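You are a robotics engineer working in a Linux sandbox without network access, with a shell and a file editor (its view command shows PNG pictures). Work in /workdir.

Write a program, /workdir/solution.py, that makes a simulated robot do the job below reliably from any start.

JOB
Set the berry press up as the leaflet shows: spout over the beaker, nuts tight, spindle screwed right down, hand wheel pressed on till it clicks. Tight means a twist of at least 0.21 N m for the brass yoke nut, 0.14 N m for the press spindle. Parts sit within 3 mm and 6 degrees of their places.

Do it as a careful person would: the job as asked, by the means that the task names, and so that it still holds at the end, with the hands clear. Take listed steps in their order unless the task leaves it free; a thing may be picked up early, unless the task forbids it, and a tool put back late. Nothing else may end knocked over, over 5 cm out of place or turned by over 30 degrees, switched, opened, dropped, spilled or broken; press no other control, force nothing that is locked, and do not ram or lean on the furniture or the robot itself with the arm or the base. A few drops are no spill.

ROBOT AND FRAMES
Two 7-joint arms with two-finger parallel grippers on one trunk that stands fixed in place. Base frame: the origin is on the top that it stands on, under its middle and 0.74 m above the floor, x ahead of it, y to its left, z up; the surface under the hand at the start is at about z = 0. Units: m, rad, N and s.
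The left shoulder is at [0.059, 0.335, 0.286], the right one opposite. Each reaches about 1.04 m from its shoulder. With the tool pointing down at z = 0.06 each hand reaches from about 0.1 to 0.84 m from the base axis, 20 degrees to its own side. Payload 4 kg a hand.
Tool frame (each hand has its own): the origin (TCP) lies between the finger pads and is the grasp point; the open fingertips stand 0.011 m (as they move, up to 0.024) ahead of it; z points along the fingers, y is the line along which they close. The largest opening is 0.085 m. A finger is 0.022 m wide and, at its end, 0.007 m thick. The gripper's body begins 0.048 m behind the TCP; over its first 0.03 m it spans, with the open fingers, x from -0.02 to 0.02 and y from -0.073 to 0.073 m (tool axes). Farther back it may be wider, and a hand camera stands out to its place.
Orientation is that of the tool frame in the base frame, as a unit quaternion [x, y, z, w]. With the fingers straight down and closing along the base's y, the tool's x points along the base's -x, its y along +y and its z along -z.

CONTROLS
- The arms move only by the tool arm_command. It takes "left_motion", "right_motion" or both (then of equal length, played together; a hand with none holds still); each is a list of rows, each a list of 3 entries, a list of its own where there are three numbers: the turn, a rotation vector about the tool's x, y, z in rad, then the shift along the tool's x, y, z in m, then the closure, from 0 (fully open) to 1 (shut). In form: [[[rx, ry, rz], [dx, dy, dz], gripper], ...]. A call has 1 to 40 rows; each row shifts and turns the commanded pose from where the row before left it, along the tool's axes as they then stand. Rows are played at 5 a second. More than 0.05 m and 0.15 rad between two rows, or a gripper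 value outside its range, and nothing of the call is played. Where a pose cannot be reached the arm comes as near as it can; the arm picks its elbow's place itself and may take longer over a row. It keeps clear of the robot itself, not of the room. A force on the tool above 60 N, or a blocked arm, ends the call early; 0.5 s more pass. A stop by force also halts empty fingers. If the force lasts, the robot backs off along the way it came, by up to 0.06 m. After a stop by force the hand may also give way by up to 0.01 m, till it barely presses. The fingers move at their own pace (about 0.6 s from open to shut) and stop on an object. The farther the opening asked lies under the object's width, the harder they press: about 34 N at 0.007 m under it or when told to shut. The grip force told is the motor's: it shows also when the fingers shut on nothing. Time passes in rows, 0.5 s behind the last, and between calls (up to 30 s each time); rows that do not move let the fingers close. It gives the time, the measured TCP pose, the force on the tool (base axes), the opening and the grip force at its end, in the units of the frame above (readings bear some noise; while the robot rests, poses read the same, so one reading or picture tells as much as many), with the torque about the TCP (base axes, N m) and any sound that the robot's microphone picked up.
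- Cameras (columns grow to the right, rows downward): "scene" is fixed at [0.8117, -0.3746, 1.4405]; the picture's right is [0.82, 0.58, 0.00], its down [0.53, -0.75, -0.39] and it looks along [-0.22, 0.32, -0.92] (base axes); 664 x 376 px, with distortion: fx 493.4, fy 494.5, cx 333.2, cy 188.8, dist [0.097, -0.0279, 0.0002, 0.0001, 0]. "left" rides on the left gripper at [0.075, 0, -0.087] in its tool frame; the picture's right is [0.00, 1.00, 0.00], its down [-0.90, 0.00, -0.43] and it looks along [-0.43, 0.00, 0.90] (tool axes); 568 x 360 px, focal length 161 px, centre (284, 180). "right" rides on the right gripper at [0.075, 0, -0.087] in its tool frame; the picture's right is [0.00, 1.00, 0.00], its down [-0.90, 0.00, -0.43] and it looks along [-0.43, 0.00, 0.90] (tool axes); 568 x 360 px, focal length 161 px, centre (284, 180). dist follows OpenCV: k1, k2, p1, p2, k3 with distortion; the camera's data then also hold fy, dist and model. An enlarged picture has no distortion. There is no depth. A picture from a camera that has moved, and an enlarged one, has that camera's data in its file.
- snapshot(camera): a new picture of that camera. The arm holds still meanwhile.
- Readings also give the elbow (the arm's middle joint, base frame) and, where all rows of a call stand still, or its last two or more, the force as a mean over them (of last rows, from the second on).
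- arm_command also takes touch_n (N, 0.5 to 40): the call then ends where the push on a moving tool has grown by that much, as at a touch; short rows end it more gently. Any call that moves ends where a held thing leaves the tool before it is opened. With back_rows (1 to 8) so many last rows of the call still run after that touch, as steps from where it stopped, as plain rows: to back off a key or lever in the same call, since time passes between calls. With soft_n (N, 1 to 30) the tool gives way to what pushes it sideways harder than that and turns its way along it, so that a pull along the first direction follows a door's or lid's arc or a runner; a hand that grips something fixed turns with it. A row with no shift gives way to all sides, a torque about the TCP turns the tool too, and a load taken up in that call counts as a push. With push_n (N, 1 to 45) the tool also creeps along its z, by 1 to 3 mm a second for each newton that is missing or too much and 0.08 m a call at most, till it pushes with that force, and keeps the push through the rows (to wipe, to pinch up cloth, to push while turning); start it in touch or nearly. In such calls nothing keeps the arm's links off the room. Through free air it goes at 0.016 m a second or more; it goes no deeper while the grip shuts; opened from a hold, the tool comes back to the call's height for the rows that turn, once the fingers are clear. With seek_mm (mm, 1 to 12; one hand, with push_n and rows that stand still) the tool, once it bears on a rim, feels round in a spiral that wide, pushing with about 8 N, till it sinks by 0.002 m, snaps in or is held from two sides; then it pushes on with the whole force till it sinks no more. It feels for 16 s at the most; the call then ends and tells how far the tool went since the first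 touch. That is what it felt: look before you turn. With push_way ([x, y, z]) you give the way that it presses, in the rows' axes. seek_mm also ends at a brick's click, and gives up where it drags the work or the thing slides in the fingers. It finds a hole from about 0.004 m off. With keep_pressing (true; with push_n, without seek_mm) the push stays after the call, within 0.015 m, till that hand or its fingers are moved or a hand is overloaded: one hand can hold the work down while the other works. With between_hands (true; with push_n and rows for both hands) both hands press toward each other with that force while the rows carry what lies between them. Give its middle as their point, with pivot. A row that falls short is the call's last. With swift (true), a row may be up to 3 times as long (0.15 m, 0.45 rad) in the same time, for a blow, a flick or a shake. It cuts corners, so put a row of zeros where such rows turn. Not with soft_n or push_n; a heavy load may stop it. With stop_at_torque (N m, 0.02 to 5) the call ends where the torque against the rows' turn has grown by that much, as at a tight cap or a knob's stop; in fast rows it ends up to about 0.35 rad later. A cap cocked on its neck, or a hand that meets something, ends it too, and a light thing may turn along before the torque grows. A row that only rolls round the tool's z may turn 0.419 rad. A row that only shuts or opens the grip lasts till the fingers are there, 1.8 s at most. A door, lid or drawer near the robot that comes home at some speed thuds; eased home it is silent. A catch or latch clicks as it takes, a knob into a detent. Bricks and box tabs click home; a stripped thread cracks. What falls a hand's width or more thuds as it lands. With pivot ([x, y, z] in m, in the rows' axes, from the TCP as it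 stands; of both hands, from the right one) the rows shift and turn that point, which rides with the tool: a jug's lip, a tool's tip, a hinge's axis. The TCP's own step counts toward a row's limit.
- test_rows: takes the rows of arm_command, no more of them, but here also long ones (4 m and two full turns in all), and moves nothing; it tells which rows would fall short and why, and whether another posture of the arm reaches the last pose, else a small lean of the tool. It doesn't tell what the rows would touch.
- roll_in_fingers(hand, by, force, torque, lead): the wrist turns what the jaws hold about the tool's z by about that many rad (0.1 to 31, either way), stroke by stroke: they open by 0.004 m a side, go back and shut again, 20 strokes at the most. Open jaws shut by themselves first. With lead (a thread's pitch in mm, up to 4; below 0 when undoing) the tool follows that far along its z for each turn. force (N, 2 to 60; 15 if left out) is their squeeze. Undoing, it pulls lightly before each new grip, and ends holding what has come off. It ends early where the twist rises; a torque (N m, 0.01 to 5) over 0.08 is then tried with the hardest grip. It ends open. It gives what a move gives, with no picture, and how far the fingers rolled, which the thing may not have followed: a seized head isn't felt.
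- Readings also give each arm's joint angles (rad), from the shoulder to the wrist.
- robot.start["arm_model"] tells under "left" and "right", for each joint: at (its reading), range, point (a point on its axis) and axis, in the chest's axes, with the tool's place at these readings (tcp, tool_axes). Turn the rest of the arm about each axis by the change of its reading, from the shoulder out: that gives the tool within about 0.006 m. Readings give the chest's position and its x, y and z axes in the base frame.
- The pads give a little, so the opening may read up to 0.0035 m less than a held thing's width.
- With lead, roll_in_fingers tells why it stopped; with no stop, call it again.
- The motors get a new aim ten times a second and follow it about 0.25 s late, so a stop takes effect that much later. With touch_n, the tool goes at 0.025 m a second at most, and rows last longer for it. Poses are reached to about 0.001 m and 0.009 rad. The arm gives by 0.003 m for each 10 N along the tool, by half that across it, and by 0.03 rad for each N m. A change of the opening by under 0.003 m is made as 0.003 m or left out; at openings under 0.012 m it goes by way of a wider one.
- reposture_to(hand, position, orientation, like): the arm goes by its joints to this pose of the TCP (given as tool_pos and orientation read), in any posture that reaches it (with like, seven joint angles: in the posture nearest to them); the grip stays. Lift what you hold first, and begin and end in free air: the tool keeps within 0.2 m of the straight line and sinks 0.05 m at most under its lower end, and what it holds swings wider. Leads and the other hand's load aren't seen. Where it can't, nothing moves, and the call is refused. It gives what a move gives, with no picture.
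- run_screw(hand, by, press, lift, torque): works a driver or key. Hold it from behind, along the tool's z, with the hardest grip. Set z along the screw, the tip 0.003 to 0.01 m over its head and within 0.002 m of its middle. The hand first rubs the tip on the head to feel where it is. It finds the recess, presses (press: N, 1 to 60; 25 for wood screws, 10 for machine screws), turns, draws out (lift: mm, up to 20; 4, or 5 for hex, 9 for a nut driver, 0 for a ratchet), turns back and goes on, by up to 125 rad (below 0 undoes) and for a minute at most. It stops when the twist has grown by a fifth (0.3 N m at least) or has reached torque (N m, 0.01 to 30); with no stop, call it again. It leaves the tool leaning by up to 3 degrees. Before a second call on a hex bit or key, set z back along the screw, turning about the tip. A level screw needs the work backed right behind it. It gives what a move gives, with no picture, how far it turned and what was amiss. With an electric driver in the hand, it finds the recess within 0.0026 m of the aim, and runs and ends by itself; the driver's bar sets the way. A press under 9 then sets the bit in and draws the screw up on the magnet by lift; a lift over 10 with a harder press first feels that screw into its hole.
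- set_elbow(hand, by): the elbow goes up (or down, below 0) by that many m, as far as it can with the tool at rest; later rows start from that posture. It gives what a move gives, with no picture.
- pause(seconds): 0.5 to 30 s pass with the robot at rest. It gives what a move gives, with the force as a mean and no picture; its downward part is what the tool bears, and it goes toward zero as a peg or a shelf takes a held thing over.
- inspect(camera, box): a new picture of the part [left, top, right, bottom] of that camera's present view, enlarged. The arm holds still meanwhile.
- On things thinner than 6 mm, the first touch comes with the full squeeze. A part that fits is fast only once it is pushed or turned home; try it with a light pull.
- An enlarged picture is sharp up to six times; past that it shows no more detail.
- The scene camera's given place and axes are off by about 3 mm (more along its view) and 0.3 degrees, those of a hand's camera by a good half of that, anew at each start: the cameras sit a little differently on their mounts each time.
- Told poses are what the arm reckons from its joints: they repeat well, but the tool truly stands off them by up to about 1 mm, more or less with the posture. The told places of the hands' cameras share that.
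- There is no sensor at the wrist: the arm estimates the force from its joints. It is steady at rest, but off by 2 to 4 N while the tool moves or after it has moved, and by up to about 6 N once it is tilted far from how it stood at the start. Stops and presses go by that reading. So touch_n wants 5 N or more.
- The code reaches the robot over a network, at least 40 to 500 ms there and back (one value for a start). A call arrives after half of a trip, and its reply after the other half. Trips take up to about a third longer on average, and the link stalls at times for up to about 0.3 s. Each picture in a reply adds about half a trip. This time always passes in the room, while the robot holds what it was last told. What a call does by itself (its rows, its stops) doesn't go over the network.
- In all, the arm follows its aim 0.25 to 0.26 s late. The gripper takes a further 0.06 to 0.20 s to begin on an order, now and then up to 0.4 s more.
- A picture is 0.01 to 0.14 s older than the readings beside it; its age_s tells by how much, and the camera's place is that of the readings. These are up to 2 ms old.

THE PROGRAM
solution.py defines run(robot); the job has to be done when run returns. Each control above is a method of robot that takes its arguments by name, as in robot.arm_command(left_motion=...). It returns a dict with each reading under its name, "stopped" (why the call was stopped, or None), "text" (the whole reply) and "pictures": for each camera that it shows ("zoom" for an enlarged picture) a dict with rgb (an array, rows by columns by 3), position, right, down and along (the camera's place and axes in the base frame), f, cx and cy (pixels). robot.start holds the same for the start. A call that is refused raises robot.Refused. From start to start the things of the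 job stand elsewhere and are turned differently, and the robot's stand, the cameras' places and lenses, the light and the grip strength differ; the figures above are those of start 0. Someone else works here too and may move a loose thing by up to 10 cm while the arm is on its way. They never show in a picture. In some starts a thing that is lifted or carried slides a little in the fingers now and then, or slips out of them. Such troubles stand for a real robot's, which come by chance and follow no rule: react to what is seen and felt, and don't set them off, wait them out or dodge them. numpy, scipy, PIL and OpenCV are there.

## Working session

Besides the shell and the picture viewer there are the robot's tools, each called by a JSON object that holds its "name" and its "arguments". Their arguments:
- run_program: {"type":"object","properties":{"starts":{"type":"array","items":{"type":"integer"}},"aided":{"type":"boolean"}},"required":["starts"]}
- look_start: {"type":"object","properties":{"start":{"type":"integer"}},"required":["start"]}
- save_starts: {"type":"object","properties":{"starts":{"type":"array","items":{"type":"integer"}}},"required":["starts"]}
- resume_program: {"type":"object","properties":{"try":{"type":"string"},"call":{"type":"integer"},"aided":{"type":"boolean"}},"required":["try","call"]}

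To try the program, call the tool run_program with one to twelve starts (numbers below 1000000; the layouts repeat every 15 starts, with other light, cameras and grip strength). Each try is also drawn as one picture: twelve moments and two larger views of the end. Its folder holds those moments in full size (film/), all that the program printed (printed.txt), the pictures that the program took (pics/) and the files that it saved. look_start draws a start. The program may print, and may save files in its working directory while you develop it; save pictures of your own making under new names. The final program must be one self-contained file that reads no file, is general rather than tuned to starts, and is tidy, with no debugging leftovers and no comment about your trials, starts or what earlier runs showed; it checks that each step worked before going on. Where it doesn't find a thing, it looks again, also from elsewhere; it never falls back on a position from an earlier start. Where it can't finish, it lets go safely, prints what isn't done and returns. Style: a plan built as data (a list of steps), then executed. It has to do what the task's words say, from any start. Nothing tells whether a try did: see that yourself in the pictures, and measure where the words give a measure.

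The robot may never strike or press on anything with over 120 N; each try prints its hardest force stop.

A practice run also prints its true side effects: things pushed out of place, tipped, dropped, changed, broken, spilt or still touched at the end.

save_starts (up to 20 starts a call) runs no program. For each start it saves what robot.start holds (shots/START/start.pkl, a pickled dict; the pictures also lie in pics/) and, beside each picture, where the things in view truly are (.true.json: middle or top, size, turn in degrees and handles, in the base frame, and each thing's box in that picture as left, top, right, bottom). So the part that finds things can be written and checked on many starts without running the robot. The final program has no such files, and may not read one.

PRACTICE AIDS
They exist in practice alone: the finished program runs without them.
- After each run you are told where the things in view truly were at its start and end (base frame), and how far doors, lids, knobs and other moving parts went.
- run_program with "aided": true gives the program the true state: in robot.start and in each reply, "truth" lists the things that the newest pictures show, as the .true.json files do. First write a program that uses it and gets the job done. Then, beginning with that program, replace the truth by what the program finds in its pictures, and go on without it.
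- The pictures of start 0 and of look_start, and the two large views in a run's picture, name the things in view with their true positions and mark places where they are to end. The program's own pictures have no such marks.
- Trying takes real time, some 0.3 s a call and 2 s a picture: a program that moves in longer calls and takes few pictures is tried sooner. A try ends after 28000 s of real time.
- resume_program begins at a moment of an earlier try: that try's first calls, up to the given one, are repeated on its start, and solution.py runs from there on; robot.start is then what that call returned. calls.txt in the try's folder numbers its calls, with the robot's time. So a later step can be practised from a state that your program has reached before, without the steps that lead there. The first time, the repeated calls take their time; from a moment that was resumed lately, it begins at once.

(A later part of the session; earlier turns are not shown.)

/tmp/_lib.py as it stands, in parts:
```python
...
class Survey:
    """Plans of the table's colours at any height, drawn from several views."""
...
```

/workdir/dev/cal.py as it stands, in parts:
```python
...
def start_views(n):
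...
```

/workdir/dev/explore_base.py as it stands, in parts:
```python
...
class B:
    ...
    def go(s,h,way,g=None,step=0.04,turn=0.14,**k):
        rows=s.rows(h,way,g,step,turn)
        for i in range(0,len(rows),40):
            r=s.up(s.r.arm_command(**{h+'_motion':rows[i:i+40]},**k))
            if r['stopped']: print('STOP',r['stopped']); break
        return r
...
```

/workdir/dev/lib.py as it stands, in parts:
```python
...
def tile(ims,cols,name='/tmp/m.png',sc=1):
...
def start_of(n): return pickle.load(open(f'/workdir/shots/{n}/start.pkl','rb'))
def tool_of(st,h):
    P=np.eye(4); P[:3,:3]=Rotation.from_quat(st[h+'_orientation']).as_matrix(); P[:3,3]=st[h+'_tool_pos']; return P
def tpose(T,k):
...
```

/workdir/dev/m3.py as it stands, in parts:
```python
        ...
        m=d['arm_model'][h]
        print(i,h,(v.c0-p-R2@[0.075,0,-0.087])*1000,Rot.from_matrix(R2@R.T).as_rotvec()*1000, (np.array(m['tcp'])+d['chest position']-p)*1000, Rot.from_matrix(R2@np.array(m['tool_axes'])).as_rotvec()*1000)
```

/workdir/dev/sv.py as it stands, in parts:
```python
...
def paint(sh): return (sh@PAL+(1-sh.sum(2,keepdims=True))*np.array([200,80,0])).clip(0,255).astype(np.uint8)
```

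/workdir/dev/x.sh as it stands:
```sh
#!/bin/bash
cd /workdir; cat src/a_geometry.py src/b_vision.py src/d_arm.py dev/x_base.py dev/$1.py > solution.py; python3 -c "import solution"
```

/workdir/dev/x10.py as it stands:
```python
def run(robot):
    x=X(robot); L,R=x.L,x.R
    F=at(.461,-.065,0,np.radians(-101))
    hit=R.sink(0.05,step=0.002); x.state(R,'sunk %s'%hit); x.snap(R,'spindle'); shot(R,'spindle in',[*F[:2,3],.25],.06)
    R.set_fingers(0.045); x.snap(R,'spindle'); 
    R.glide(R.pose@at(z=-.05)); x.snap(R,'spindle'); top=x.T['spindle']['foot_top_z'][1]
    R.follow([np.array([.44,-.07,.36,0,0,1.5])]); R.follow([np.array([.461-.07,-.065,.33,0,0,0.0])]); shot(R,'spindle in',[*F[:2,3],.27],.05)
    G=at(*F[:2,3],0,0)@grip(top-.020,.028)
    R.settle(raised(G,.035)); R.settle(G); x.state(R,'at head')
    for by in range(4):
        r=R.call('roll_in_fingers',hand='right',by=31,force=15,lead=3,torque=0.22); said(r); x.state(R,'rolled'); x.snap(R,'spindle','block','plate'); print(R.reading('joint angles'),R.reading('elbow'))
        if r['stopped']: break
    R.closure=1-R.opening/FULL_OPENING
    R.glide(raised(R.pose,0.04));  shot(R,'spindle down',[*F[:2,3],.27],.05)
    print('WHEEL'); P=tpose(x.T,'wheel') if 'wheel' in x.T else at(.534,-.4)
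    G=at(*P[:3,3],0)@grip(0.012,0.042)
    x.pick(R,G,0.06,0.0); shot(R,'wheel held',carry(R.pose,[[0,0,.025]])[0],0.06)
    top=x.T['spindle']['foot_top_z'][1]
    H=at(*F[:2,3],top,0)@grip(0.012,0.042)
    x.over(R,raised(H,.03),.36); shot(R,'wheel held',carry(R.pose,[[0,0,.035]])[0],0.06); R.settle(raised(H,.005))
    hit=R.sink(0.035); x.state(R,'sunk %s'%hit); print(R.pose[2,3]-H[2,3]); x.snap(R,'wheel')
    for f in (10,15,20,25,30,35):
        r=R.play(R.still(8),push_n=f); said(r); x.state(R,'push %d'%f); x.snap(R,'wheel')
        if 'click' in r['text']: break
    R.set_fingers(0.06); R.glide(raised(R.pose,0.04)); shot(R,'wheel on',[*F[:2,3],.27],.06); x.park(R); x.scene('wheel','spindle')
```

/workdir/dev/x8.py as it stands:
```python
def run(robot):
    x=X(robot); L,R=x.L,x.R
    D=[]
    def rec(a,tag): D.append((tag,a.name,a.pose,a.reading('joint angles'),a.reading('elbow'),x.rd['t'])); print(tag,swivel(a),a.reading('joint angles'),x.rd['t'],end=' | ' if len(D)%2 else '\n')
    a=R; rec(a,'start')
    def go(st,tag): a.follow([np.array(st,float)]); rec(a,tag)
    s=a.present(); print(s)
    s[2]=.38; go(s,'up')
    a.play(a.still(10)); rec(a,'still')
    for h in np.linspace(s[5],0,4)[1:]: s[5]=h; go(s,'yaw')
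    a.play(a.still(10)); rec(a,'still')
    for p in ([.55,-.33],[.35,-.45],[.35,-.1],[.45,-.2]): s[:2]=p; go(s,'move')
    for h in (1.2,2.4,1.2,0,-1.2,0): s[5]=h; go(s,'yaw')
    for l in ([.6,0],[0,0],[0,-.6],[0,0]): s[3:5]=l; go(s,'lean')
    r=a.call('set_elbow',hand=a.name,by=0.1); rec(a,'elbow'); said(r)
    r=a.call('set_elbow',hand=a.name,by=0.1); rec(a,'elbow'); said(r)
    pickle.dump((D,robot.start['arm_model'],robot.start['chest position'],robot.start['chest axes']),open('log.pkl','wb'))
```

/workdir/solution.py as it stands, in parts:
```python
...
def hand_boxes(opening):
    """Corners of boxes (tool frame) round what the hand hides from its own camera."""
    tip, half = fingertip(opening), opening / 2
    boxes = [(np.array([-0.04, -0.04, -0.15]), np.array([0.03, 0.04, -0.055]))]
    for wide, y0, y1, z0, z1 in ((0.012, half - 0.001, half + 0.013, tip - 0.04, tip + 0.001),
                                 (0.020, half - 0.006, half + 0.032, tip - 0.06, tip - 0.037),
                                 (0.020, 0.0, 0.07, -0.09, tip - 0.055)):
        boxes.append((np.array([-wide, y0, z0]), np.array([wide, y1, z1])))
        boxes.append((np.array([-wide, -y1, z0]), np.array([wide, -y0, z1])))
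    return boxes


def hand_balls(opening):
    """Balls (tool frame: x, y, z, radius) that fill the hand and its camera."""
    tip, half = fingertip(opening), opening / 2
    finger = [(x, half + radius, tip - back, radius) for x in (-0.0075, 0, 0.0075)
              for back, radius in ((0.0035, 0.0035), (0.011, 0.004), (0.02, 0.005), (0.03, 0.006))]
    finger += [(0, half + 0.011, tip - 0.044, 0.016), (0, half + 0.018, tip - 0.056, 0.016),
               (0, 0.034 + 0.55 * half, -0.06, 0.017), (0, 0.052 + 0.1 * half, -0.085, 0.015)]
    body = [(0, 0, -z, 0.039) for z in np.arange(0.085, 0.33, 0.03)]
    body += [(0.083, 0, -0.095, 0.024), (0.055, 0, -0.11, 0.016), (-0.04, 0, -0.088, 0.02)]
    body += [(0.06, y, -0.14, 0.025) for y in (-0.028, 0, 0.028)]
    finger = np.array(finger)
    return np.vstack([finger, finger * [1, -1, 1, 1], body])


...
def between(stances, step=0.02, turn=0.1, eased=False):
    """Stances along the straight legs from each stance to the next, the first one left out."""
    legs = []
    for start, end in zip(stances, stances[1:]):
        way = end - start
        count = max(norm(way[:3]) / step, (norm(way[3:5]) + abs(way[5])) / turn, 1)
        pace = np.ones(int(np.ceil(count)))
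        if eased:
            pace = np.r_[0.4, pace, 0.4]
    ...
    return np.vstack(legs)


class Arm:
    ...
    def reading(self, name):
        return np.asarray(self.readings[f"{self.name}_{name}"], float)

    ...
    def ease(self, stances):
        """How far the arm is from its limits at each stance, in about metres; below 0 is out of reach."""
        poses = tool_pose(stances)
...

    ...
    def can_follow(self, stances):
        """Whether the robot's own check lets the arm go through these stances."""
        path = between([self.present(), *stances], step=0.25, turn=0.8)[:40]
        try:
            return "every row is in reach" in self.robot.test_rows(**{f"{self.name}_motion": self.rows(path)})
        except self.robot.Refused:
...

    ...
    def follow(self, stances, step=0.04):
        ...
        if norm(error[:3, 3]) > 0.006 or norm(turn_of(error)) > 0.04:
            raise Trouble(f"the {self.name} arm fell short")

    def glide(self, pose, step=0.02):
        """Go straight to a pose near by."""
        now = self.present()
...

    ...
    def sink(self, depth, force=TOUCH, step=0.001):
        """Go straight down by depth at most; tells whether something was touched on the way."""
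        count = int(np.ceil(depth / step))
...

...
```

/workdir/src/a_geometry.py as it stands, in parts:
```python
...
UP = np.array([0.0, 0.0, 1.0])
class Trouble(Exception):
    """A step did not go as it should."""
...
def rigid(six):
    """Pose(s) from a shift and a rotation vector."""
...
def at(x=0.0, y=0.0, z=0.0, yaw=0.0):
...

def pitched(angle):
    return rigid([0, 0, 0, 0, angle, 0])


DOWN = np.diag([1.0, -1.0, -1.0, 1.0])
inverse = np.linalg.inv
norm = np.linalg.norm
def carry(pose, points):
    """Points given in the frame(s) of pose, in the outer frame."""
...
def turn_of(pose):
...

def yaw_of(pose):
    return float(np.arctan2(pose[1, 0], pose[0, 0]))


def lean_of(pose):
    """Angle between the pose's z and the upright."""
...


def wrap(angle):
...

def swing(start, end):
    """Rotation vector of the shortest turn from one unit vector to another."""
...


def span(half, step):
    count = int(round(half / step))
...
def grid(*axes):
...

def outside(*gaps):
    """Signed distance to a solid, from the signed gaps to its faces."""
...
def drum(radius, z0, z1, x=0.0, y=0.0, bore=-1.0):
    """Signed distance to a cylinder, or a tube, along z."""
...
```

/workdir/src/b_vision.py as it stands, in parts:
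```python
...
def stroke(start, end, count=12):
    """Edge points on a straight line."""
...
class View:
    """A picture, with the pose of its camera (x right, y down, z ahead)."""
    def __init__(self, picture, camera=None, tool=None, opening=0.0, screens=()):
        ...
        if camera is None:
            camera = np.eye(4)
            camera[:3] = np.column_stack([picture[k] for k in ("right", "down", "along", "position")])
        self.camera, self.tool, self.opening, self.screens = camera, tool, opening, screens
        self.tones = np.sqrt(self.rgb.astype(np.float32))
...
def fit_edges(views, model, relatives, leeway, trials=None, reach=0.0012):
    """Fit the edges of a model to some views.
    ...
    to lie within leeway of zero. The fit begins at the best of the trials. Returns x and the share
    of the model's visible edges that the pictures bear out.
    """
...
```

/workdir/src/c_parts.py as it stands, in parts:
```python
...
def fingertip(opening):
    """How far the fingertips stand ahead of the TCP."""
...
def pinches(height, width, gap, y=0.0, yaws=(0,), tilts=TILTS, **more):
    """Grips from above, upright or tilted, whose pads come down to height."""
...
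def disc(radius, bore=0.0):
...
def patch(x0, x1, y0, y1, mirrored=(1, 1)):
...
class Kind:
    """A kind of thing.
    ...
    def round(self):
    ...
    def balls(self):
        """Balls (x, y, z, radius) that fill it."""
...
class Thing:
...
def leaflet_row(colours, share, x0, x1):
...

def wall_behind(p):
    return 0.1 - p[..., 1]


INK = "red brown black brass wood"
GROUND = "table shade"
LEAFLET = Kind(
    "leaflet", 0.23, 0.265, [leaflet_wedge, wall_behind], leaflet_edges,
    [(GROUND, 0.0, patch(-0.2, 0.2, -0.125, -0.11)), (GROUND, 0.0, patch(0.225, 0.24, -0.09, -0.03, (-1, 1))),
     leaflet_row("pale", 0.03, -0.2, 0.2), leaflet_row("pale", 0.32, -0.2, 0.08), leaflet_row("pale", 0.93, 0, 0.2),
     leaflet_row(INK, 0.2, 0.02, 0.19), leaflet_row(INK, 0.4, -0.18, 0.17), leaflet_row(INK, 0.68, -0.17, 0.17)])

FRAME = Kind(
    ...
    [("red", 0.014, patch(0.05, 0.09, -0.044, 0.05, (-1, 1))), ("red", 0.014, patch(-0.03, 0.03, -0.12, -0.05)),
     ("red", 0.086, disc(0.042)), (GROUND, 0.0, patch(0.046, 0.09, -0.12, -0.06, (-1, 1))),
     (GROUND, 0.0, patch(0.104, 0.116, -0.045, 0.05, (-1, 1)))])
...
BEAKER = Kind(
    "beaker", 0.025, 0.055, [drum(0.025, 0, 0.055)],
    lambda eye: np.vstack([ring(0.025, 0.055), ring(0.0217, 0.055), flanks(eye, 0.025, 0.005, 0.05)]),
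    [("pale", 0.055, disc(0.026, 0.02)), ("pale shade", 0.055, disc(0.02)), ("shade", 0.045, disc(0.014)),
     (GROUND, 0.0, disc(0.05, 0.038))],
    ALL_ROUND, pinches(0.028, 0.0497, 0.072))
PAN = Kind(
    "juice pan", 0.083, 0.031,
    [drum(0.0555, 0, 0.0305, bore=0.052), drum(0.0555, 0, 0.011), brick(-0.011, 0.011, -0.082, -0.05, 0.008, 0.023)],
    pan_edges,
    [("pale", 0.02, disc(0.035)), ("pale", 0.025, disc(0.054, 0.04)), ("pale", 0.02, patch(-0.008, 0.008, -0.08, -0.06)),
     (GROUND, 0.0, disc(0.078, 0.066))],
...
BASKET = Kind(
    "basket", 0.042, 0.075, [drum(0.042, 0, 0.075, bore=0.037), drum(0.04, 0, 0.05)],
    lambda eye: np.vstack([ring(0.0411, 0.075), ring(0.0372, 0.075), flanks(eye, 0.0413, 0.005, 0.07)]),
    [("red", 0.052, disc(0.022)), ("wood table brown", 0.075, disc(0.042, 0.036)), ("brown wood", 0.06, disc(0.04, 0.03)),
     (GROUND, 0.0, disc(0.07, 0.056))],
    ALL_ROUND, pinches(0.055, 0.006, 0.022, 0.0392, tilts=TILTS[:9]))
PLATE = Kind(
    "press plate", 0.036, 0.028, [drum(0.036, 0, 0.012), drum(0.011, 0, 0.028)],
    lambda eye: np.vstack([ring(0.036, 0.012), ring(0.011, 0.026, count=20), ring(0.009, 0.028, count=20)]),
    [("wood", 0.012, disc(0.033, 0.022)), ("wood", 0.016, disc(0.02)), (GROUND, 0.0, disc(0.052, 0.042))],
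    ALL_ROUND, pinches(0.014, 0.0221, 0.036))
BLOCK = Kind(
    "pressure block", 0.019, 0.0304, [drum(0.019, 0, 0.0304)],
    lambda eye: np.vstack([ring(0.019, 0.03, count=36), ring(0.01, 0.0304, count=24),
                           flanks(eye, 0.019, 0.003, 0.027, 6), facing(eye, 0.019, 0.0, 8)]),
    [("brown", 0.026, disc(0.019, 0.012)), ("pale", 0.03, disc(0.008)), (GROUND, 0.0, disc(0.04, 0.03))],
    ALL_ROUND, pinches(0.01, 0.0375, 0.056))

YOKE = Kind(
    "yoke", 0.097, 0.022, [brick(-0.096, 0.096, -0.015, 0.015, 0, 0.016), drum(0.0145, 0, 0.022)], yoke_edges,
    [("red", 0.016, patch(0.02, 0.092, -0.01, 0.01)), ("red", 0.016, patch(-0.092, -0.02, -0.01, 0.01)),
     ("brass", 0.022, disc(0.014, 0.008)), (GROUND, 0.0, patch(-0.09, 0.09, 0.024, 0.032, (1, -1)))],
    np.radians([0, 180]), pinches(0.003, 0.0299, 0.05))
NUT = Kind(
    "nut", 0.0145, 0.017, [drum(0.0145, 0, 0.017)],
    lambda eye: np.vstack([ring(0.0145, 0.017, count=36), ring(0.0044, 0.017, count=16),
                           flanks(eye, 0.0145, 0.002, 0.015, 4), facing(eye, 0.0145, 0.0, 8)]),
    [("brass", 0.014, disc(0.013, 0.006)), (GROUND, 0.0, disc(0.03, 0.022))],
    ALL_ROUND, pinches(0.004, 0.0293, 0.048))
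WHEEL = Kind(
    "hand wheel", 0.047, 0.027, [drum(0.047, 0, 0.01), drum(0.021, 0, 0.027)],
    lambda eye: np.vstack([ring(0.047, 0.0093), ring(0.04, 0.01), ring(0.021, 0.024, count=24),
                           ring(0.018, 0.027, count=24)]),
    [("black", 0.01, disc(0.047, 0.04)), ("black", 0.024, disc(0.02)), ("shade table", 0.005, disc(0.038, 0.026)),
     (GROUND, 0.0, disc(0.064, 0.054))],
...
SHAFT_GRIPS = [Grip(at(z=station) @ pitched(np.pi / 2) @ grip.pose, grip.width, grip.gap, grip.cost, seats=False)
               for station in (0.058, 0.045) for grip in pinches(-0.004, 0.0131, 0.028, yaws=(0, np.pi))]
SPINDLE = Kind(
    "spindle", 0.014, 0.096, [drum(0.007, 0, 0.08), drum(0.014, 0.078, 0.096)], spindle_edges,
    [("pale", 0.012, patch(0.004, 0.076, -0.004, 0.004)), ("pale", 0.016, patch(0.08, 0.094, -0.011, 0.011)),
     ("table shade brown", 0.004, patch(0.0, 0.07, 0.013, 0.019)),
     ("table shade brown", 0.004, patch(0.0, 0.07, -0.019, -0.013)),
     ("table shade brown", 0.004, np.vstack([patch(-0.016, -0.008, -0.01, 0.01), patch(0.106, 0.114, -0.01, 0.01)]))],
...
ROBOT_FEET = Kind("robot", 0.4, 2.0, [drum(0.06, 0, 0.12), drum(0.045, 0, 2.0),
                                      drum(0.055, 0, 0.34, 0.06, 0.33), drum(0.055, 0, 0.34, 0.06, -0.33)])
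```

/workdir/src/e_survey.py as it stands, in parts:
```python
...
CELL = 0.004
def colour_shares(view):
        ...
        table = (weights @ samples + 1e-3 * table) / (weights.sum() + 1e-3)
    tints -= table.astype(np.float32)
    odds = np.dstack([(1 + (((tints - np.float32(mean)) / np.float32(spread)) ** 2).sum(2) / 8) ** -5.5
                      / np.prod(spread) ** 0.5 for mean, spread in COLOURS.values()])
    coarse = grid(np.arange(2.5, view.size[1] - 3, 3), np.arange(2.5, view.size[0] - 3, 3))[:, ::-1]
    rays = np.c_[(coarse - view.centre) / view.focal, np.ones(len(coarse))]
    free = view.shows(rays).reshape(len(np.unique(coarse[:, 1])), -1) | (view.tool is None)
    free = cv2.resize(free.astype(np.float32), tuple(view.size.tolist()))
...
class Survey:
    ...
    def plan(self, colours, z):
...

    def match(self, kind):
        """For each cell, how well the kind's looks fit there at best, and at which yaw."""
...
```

View /tmp/m.png

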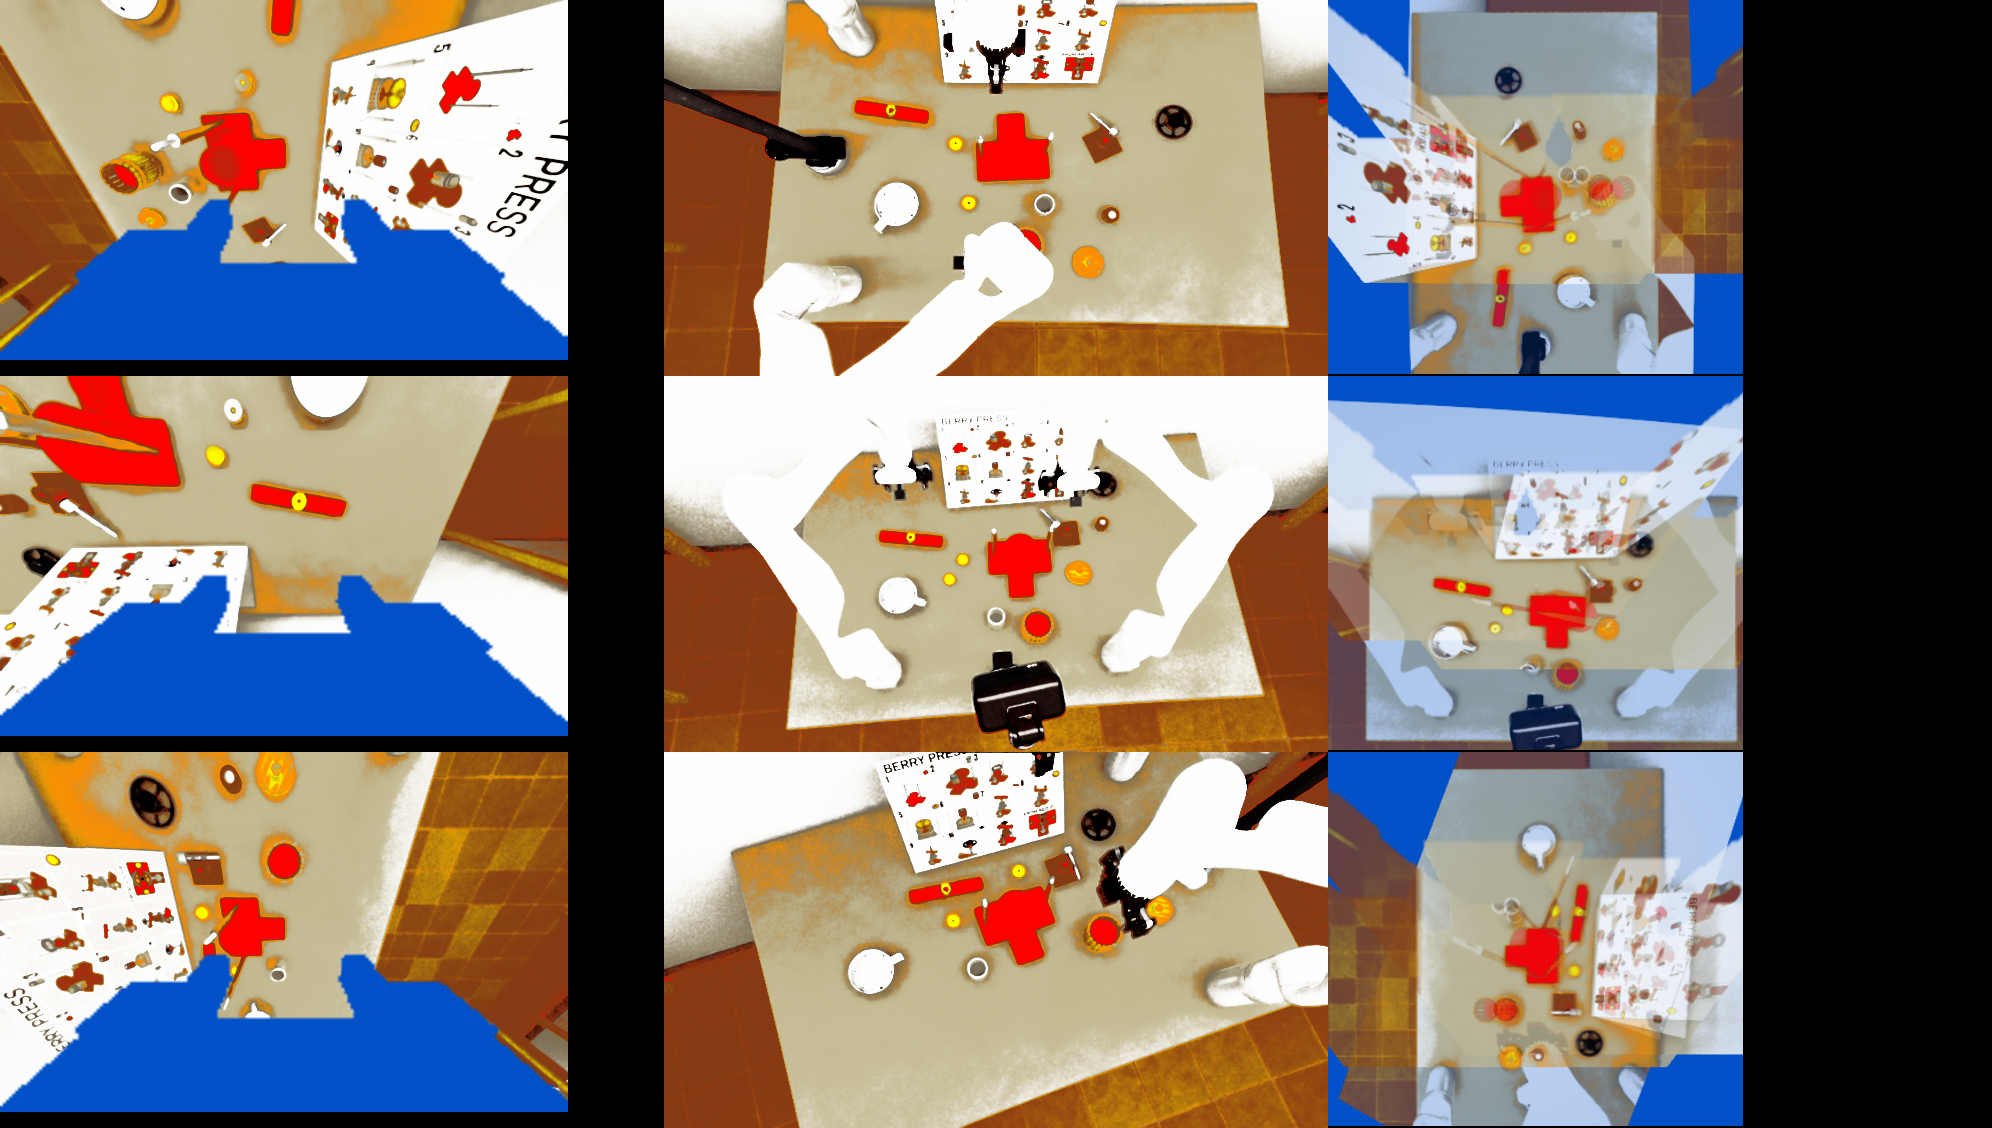

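```bash
cd /workdir; python3 - <<'E'
s=open('src/a_geometry.py').read()
i=s.index('def yaw_of'); j=s.index('def lean_of')
s=s[:i]+'''def yaw_of(pose):
    return np.arctan2(pose[..., 1, 0], pose[..., 0, 0])


'''+s[j:]
i=s.index('def swing'); j=s.index('def span')
s=s[:i]+s[j:]
s=s.replace('''def outside(''','''def lattice(**ranges):
    """Shifts and turns, as rows of six, from the values that some of x, y, z, rx, ry and rz are to take."""
    return grid(*[ranges.get(name, [0]) for name in ("x", "y", "z", "rx", "ry", "rz")])


def outside(''')
s+='''def rod(start, end, radius):
    """Signed distance to a rod with round ends."""
    def distance(p):
        share = np.clip((p - start) @ (end - start) / (norm(end - start) ** 2 + 1e-12), 0, 1)
        return norm(p - start - share[..., None] * (end - start), axis=-1) - radius
    return distance


'''
open('src/a_geometry.py','w').write(s)

s=open('src/e_survey.py').read()
s=s.replace('''    tints -= table.astype(np.float32)
''','''    tints -= table.astype(np.float32)
    for _ in range(3):
        plain = np.exp(-0.5 * ((tints / np.float32([0.025, 0.045, 0.15])) ** 2).sum(2, keepdims=True))
        sums = cv2.blur(cv2.blur(np.dstack([plain * tints, plain]), (61, 61)), (61, 61))
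        tints -= sums[..., :3] / (sums[..., 3:] + 0.05)
''')
s=s.replace('''    def match(self, kind):''','''    def share(self, colours, points):
        """How much of these colours the table's plane shows at points."""
        cells = np.round((points[..., :2] - self.cells[0, 0]) / CELL).astype(int)
        cells = np.clip(cells, 0, np.array(self.cells.shape[:2]) - 1)
        return self.plan(colours, 0.0)[cells[..., 0], cells[..., 1]]

    def find_wall(self, leaflet):
        """The table's edge behind the leaflet."""
        poses = leaflet @ rigid(lattice(y=np.arange(0.09, 0.17, 0.004), rz=span(0.16, 0.01)))
        strip = grid(np.r_[-0.5:-0.24:0.01, 0.24:0.5:0.01], [0.006, 0.014], [0])
        before, behind = (self.share(GROUND + " wood", carry(poses, strip * [1, side, 1])) for side in (-1, 1))
        return poses[(before - behind).mean(1).argmax()]

    def match(self, kind):''')
open('src/e_survey.py','w').write(s)

s=open('src/c_parts.py').read()
s=s.replace('''def wall_behind(p):
    return 0.1 - p[..., 1]


''','')
s=s.replace('[leaflet_wedge, wall_behind]','[leaflet_wedge]')
s=s.replace('''     leaflet_row(INK, 0.2, 0.02, 0.19), leaflet_row(INK, 0.4, -0.18, 0.17), leaflet_row(INK, 0.68, -0.17, 0.17)])
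''','''     leaflet_row("pale", 0.5, -0.2, 0.2), leaflet_row("pale", 0.62, -0.2, 0.2), leaflet_row("pale", 0.15, -0.2, 0),
     leaflet_row(INK, 0.2, 0.02, 0.19), leaflet_row(INK, 0.4, -0.18, 0.17), leaflet_row(INK, 0.68, -0.17, 0.17)])

WALL = Kind("wall", 9.0, 9.0, [lambda p: -p[..., 1]])
''')
s=s.replace('''     ("red", 0.086, disc(0.042)), (GROUND, 0.0, patch(0.046''','''     (GROUND, 0.0, patch(0.046''')
s=s.replace('pinches(0.01, 0.0375, 0.056)','pinches(0.015, 0.0375, 0.056)')
s=s.replace('for station in (0.058, 0.045)','for station in (0.06, 0.045, 0.03)')
s=s.replace('''drum(0.055, 0, 0.34, 0.06, 0.33), drum(0.055, 0, 0.34, 0.06, -0.33)''','''drum(0.05, 0, 0.33, 0.06, 0.33), drum(0.05, 0, 0.33, 0.06, -0.33)''')
open('src/c_parts.py','w').write(s)
E
cat > src/d_arm.py <<'E'
# ---------------------------------------------------------------------------------------------
# One arm: its reach, its outline, its moves and its camera
# ---------------------------------------------------------------------------------------------

UPPER_ARM, FOREARM, HAND_LENGTH = 0.4208, 0.3143, 0.3095
FULL_OPENING = 0.0851
LENS = rigid([0.075, 0, -0.087, 0, -0.4445, 0]) @ at(yaw=np.pi / 2)
WIDE_BOX = [70, 0, 498, 271]
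TOUCH = 6.0


def hand_boxes(opening):
    """Corners of boxes (tool frame) round what the hand hides from its own camera."""
    tip, half = fingertip(opening), opening / 2
    boxes = [(np.array([-0.04, -0.04, -0.15]), np.array([0.03, 0.04, -0.055]))]
    for wide, y0, y1, z0, z1 in ((0.012, half - 0.001, half + 0.013, tip - 0.04, tip + 0.001),
                                 (0.020, half - 0.006, half + 0.032, tip - 0.06, tip - 0.037),
                                 (0.020, 0.0, 0.07, -0.09, tip - 0.055)):
        boxes.append((np.array([-wide, y0, z0]), np.array([wide, y1, z1])))
        boxes.append((np.array([-wide, -y1, z0]), np.array([wide, -y0, z1])))
    return boxes


def hand_balls(opening):
    """Balls (tool frame: x, y, z, radius) that fill the hand and its camera."""
    tip, half = fingertip(opening), opening / 2
    finger = [(x, half + radius, tip - back, radius) for x in (-0.0075, 0, 0.0075)
              for back, radius in ((0.0035, 0.0035), (0.011, 0.004), (0.02, 0.005), (0.03, 0.006))]
    finger += [(0, half + 0.011, tip - 0.044, 0.016), (0, half + 0.018, tip - 0.056, 0.016),
               (0, 0.034 + 0.55 * half, -0.06, 0.017), (0, 0.052 + 0.1 * half, -0.085, 0.015)]
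    body = [(0, 0, -z, 0.039) for z in np.arange(0.085, 0.33, 0.03)]
    body += [(0.083, 0, -0.095, 0.024), (0.055, 0, -0.11, 0.016), (-0.04, 0, -0.088, 0.02)]
    body += [(0.06, y, -0.14, 0.025) for y in (-0.028, 0, 0.028)]
    finger = np.array(finger)
    return np.vstack([finger, finger * [1, -1, 1, 1], body])


def finger_edges(eye):
    """Edge points (tool frame) of the open fingers' pads."""
    edges = []
    for side in (1, -1):
        face = [[0.0119, side * y, z] for y, z in ((0.0435, 0.006), (0.0489, 0.006), (0.0489, -0.0273), (0.0435, -0.0273))]
        edges += [stroke(a, b, count) for a, b, count in zip(face, face[1:] + face[:1], (5, 12, 5, 12))]
        edges.append(stroke([-0.0101, side * 0.0426, 0.006], [-0.0101, side * 0.0426, -0.0273]))
    return np.vstack(edges)


def placed(poses, balls):
    """Balls given in the frame(s) of poses, in the outer frame."""
    centres = carry(poses, balls[:, :3])
    return np.concatenate([centres, np.broadcast_to(balls[:, 3:], centres.shape[:-1] + (1,))], -1)


def link_balls(shoulder, elbows, wrists):
    """Balls along the upper arm and the forearm."""
    centres = np.concatenate([shoulder + np.linspace(0.45, 1, 6)[:, None] * (elbows - shoulder)[..., None, :],
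                              elbows[..., None, :] + np.linspace(0.15, 1, 7)[:, None] * (wrists - elbows)[..., None, :]], -2)
    return np.concatenate([centres, np.full(centres.shape[:-1] + (1,), 0.052)], -1)


def tool_pose(stances):
    """Pose(s) from stances: x, y, z, the lean about two level axes that turn with the tool, and its heading."""
    stances = np.asarray(stances, float)
    return rigid(stances * [1, 1, 1, 0, 0, 1]) @ rigid(stances * [0, 0, 0, 1, 1, 0]) @ DOWN


def between(stances, step=0.02, turn=0.1, eased=False):
    """Stances along the straight legs from each stance to the next, the first one left out."""
    legs = []
    for start, end in zip(stances, stances[1:]):
        way = end - start
        count = max(norm(way[:3]) / step, (norm(way[3:5]) + abs(way[5])) / turn, 1)
        pace = np.ones(int(np.ceil(count)))
        if eased:
            pace = np.r_[0.4, pace, 0.4]
        legs.append(start + np.cumsum(pace)[:, None] / pace.sum() * way)
    return np.vstack(legs)


class Chain:
    """An arm's joints, to foresee where the robot will put its elbow."""

    def __init__(self, model, chest):
        self.zero, self.limits = np.array(model["at"]), np.array(model["range"])
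        self.points, self.axes = carry(chest, model["point"]), np.array(model["axis"]) @ chest[:3, :3].T
        self.tool = chest @ frame_from(*model["tool_axes"], model["tcp"])
        self.twists = np.zeros((7, 4, 4))
        self.twists[:, :3, :3] = np.cross(np.eye(3), self.axes[:, None])
        self.twists[:, :3, 3] = np.cross(self.points, self.axes)

    def place(self, angles):
        """The tool's pose, and a point on each joint's axis and its direction."""
        change = (angles - self.zero)[:, None, None]
        turns = np.eye(4) + np.sin(change) * self.twists + (1 - np.cos(change)) * (self.twists @ self.twists)
        links = np.array(list(itertools.accumulate(turns, np.matmul)))
        return (links[-1] @ self.tool, carry(links, self.points[:, None])[:, 0],
                (links[:, :3, :3] @ self.axes[..., None])[..., 0])

    def track(self, angles, poses, stiff=()):
        """Follow the poses with the least joint motion: angles, elbows and wrists; None beyond the arm's range."""
        found = []
        for pose in poses:
            for _ in range(2):
                tool, points, axes = self.place(angles)
                slopes = np.vstack([np.cross(axes, tool[:3, 3] - points).T, axes.T])
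                slopes[:, list(stiff)] = 0
                error = np.r_[pose[:3, 3] - tool[:3, 3], np.cross(tool[:3, :3].T, pose[:3, :3].T).sum(0) / 2]
                angles = angles + slopes.T @ np.linalg.solve(slopes @ slopes.T + 1e-4 * np.eye(6), error)
            slack = np.minimum(angles - self.limits[:, 0], self.limits[:, 1] - angles).min()
            if slack < 0.04 or norm(error[:3]) > 0.015:
                return None
            found.append((angles, points[3], points[5]))
        return [np.array(column) for column in zip(*found)]


class Arm:
    def __init__(self, robot, readings, name):
        self.robot, self.readings, self.name = robot, readings, name
        self.side = 1 if name == "left" else -1
        self.shoulder = np.array([0.059, 0.33 * self.side, 0.286])
        self.chain = Chain(readings["arm_model"][name], frame_from(*readings["chest axes"], readings["chest position"]))
        self.lens = LENS
        self.closure = 0.0
        self.rest = None
        self.load = self.grip = self.held = None

    # What it reads

    def reading(self, name):
        return np.asarray(self.readings[f"{self.name}_{name}"], float)

    @property
    def pose(self):
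        return frame_from(*Rotation.from_quat(self.reading("orientation")).as_matrix().T, self.reading("tool_pos"))

    @property
    def opening(self):
        return float(self.reading("opening"))

    @property
    def angles(self):
        return self.reading("joint angles")

    def body(self):
        """The arm as a thing that is in the other arm's way."""
        tool, points, _ = self.chain.place(self.angles)
        hand = carry(tool, [[0.02, 0, -0.13], [0, 0, -0.04]])
        rods = [rod(points[1], points[3], 0.06), rod(points[3], points[5], 0.06), rod(points[5], hand[0], 0.055),
                rod(*hand, 0.09)]
        return Thing(Kind("arm", 9.0, 9.0, rods), np.eye(4))

    # What it can reach

    def wrist(self, poses):
        return poses[..., :3, 3] - HAND_LENGTH * poses[..., :3, 2]

    def bearing(self, poses):
        way = self.wrist(poses) - self.shoulder
        return np.arctan2(way[..., 1], way[..., 0])

    def elbow(self, poses):
        """Where the elbow is when it is at its highest."""
        way = self.wrist(poses) - self.shoulder
        length = norm(way, axis=-1, keepdims=True)
        over = UP - way[..., 2:] * way / length ** 2
        ahead = np.minimum((UPPER_ARM ** 2 - FOREARM ** 2 + length ** 2) / (2 * length), UPPER_ARM)
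        return (self.shoulder + ahead * way / length
                + np.sqrt(UPPER_ARM ** 2 - ahead ** 2) * over / norm(over, axis=-1, keepdims=True))

    def stance(self, poses, heading=None):
        """The stance(s) of pose(s), with the heading nearest to the one given, or to an untwisted wrist."""
        upright = poses[..., 2, :3] * [1, -1, -1]
        sine = np.hypot(upright[..., 0], upright[..., 1]) + 1e-12
        stances = np.zeros(poses.shape[:-2] + (6,))
        stances[..., 3:5] = upright[..., [1, 0]] * [1, -1] * (np.arctan2(sine, upright[..., 2]) / sine)[..., None]
        middle = self.bearing(poses) if heading is None else heading
        stances[..., 5] = middle + wrap(yaw_of(poses @ DOWN @ rigid(-stances)) - middle)
        stances[..., :3] = poses[..., :3, 3]
        return stances

    def present(self):
        return self.stance(self.pose, self.bearing(self.pose) - self.side * self.angles[6])

    def twist(self, stances):
        return stances[..., 5] - self.bearing(tool_pose(stances))

    def ease(self, stances):
        """How far the arm is from its limits at each stance, in about metres; below 0 is out of reach."""
        poses = tool_pose(stances)
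        way = self.wrist(poses) - self.shoulder
        forearm = self.wrist(poses) - self.elbow(poses)
        bend = np.arccos(np.clip((forearm * poses[..., :3, 2]).sum(-1) / norm(forearm, axis=-1), -1, 1))
        length = norm(way, axis=-1)
        return np.min([0.727 - length, length - 0.265, norm(way[..., :2], axis=-1) - 0.13, 0.2 * (1.98 - bend),
                       0.1 * (2.7 - abs(self.twist(stances)))], axis=0)

    def within_reach(self, stance):
        """The stance, leaned about the TCP by as little as brings it into reach."""
        pose = tool_pose(stance)
        leans = np.array(sorted(span(0.35, 0.025), key=abs))
        swing = at(*stance[:3], self.bearing(pose))
        stances = self.stance(swing @ rigid(lattice(ry=leans)) @ inverse(swing) @ pose, stance[5])
        return stances[np.minimum(self.ease(stances), 0.004).argmax()]

    def rows(self, stances):
        poses = np.concatenate([[self.pose], tool_pose(stances)])
        steps = inverse(poses[:-1]) @ poses[1:]
        return [[turn.tolist(), step[:3, 3].tolist(), self.closure] for turn, step in zip(turn_of(steps), steps)]

    def can_follow(self, stances):
        """Whether the robot's own check lets the arm go through these stances."""
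        path = between([self.present(), *stances], step=0.12, turn=0.4)[:40]
        try:
            return "every row is in reach" in self.robot.test_rows(**{f"{self.name}_motion": self.rows(path)})
        except self.robot.Refused:
            return False

    # How it moves

    def call(self, control, **arguments):
        reply = getattr(self.robot, control)(**arguments)
        self.readings.update(reply)
        if self.load:
            self.load.pose = self.pose @ self.held
        return reply

    def play(self, rows, **options):
        for first in range(0, len(rows), 40):
            reply = self.call("arm_command", **{f"{self.name}_motion": rows[first:first + 40]}, **options)
            if reply["stopped"]:
                break
        return reply

    def still(self, count=1):
        return [[[0, 0, 0], [0, 0, 0], self.closure]] * count

    def follow(self, stances, step=0.04, slack=0.003, **options):
        """Go through the stances in free air, and mend what is left over at the end."""
        goal = tool_pose(stances[-1])
        path = between([self.present(), *stances], step, 0.14, eased=True)
        for _ in range(4):
            for piece in np.array_split(path, (len(path) + 38) // 39):
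                stopped = self.play(self.rows(piece) + self.still(), **options)["stopped"]
                if stopped:
                    raise Trouble(f"the {self.name} arm was stopped on its way: {stopped}")
            error = inverse(self.pose) @ goal
            left_over = norm(error[:3, 3]) + 0.08 * norm(turn_of(error))
            if left_over < slack or left_over > 0.03:
                break
            path = between([self.present(), stances[-1]], 0.01, 0.05)
        if left_over > 0.005:
            raise Trouble(f"the {self.name} arm fell short")

    def glide(self, pose, step=0.02, **options):
        """Go straight to a pose near by."""
        self.follow([self.stance(pose, self.present()[5])], step, **options)

    def withdraw(self, pose, step=0.015):
        """Go straight to a pose near by, leaning as far as the reach asks."""
        self.follow([self.within_reach(self.stance(pose, self.present()[5]))], step)

    def sink(self, depth, force=TOUCH, step=0.0015):
        """Go straight down by depth at most; tells whether something was touched on the way."""
        count = int(np.ceil(depth / step))
        row = [[0, 0, 0], (self.pose[2, :3] * -depth / count).tolist(), self.closure]
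        return bool(self.play([row] * count, touch_n=force)["stopped"])

    def bear_down(self, force, rows=8, **options):
        return self.play(self.still(rows), push_n=force, push_way=(-self.pose[2, :3]).tolist(), **options)

    def set_fingers(self, opening, wait=True):
        self.closure = float(np.clip(1 - opening / FULL_OPENING, 0, 1))
        if wait:
            self.play(self.still(2))

    def straighten(self):
        """Bring the elbow back over the line from the shoulder to the wrist."""
        if norm(self.reading("elbow") - self.elbow(self.pose)) < 0.05 and abs(self.angles[2]) < 1.0:
            return
        like = np.array([-self.bearing(self.pose), 0.2, 0, 1.6, 0, 1.35, -self.side * self.twist(self.present())])
        self.call("reposture_to", hand=self.name, position=self.reading("tool_pos").tolist(),
                  orientation=self.reading("orientation").tolist(), like=like.tolist())

    # What it sees

    def calibrate(self, picture):
        """Find where the camera sits on the hand, from a picture of the open fingers."""
        steps = span(0.006, 0.001)
        shift, support = fit_edges([View(picture, np.eye(4))], finger_edges, lambda x: [inverse(LENS @ rigid(x))],
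                                   [0.003] * 3 + [0] * 3, lattice(x=steps, y=steps, z=steps), 0.001)
        if support > 0.7:
            self.lens = LENS @ rigid(shift)
        return support > 0.7

    def view(self, picture, screens=()):
        return View(picture, self.pose @ self.lens, self.pose, self.opening, screens)

    def look(self, points=None, screens=()):
        """An enlarged picture that holds the points (base frame), or a wide one."""
        box = WIDE_BOX
        if points is not None:
            seen = carry(inverse(self.pose @ self.lens), points)
            spots = np.array([284, 180]) + 161.1 * seen[:, :2] / np.maximum(seen[:, 2:], 0.01)
            low, high = spots.min(0), spots.max(0)
            half = np.clip(max((high - low) / [568, 360]), 1 / 6, 0.9) * np.array([284, 180])
            middle = np.clip((low + high) / 2, half, [568, 360] - half)
            box = [int(round(v)) for v in (*(middle - half), *(middle + half))]
        return self.view(self.call("inspect", camera=self.name, box=box)["pictures"]["zoom"], screens)


E
python3 - <<'E'
s=open('/workdir/src/a_geometry.py').read()
s=s.replace('''def pitched(''','''def frame_from(x_axis, y_axis, z_axis, origin):
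    return np.vstack([np.column_stack([x_axis, y_axis, z_axis, origin]), [0, 0, 0, 1]])


def pitched(''')
open('/workdir/src/a_geometry.py','w').write(s)
s=open('/workdir/src/b_vision.py').read()
s=s.replace('''            camera = np.eye(4)
            camera[:3] = np.column_stack([picture[k] for k in ("right", "down", "along", "position")])
''','''            camera = frame_from(*[picture[k] for k in ("right", "down", "along", "position")])
''')
open('/workdir/src/b_vision.py','w').write(s)
E
python3 - <<'E'
exec(open('/workdir/dev/lib.py').read())
import time
st=start_of(0); A=Arm(None,st,'right')
s=np.array([.4,-.2,.2,.3,-.4,1.0]); print(A.stance(tool_pose(s)), A.present(), A.angles)
D,model,cp,ca=pickle.load(open('/workdir/runs/017_start0/log.pkl','rb'))
t=time.time(); q=D[0][3]; prev=A.stance(D[0][2],A.bearing(D[0][2])+q[6])
for tag,_,P,qq,el,_t in D[1:-2]:
    s=A.stance(P,A.bearing(P)+qq[6]); r=A.chain.track(q,tool_pose(between([prev,s],.04,.2))); prev=s
    q=r[0][-1]; print(tag,abs(q-qq).max().round(3),norm(r[1][-1]-el).round(3),norm(A.elbow(P)-el).round(3),end=' | ')
print(time.time()-t)
print(A.within_reach(np.array([.76,-.14,.2,0,0,0.])), [len(k.balls) for k in (BEAKER,PAN,BASKET,PLATE,BLOCK,YOKE,NUT,SPINDLE,WHEEL)])
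E
python3 dev/sv.py $(seq 0 29) | cut -c1-40
```

```text
[ 0.4 -0.2  0.2  0.3 -0.4  1. ] [ 0.4294 -0.1657  0.2906 -0.     -0.      3.1356] [-0.162  0.349 -0.796  1.602  0.257  1.3    2.463]
up 0.001 0.002 0.074 | still 0.002 0.001 0.074 | yaw 0.004 0.001 0.052 | yaw 0.01 0.0 0.037 | yaw 0.015 0.001 0.024 | still 0.015 0.001 0.024 | move 0.02 0.002 0.02 | move 0.039 0.002 0.006 | move 0.072 0.004 0.036 | move 0.027 0.002 0.045 | yaw 0.054 0.006 0.063 | yaw 0.036 0.005 0.099 | yaw 0.043 0.005 0.063 | yaw 0.053 0.005 0.042 | yaw 0.024 0.002 0.027 | yaw 0.047 0.005 0.041 | lean 0.02 0.003 0.04 | lean 0.032 0.003 0.045 | lean 0.04 0.005 0.031 | lean 0.047 0.004 0.042 | 0.01990962028503418
[ 0.76   -0.14    0.2     0.0327 -0.1206  0.    ] [20, 87, 74, 15, 6, 23, 6, 7, 36]
 0 lea 59/54  3  fra 78/69  5  yok 64/31
 1 lea 50/47  6  fra 76/67  4  yok 64/28
 2 lea 62/57  2  fra 78/69  5  yok 76/36
 3 lea 59/55  5  fra 80/70  4  yok 73/35
 4 lea 54/50  1  fra 82/72  5  yok 61/28
 5 lea 55/51  8  fra 78/69  5  yok 73/38
 6 lea 58/52  4  fra 77/68  1  yok 81/32
 7 lea 58/53  1  fra 75/71  1  yok 76/35
 8 lea 57/52  2  fra 77/68  7  yok 69/32
 9 lea 56/52  4  fra 80/73  2  yok 85/39
10 lea 58/53  6  fra 83/73  7  yok 68/31
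11 lea 60/55  5  fra 83/72  6  yok 77/43
12 lea 57/52  0  fra 86/73  2  yok 82/41
13 lea 60/54  4  fra 69/68  3  yok 51/27
14 lea 52/48  4  fra 78/69  2  yok 73/34
15 lea 58/51  8  fra 75/66  4  yok 74/33
16 lea 54/49  4  fra 77/67  4  yok 63/27
17 lea 56/52  2  fra 80/71  5  yok 66/34
18 lea 41/39 30!!(-37)fra 81/72  2  yok 
19 lea 58/54  1  fra 80/71  2  yok 66/30
20 lea 60/56  4  fra 79/71  5  yok 84/37
21 lea 61/54  0  fra 80/70  5  yok 88/31
22 lea 41/39  9  fra 67/66 29!!(115)yok 
23 lea 59/54  2  fra 77/69  3  yok 72/36
24 lea 56/52  2  fra 84/75  2  yok 83/32
25 lea 52/47  4  fra 79/70  7  yok 73/29
26 lea 60/56  2  fra 84/73  6  yok 71/39
27 lea 58/53  4  fra 82/73  2  yok 85/39
28 lea 58/54  2  fra 75/71  2  yok 79/29
29 lea 54/51  5  fra 81/72  4  yok 72/35
7.973447561264038
```

```bash
cd /workdir; python3 - <<'E'
__name__='x'
exec(open('/workdir/dev/sv.py').read())
ims=[]
for n in (18,22):
    S=Survey(start_views(n)); S.plan('red',.012)
    ims+=[v.rgb[...,::-1] for v in S.views]+[paint(s) for s in S.shares]
tile(ims,3,sc=.8)
E
```

```text
(no output)
```

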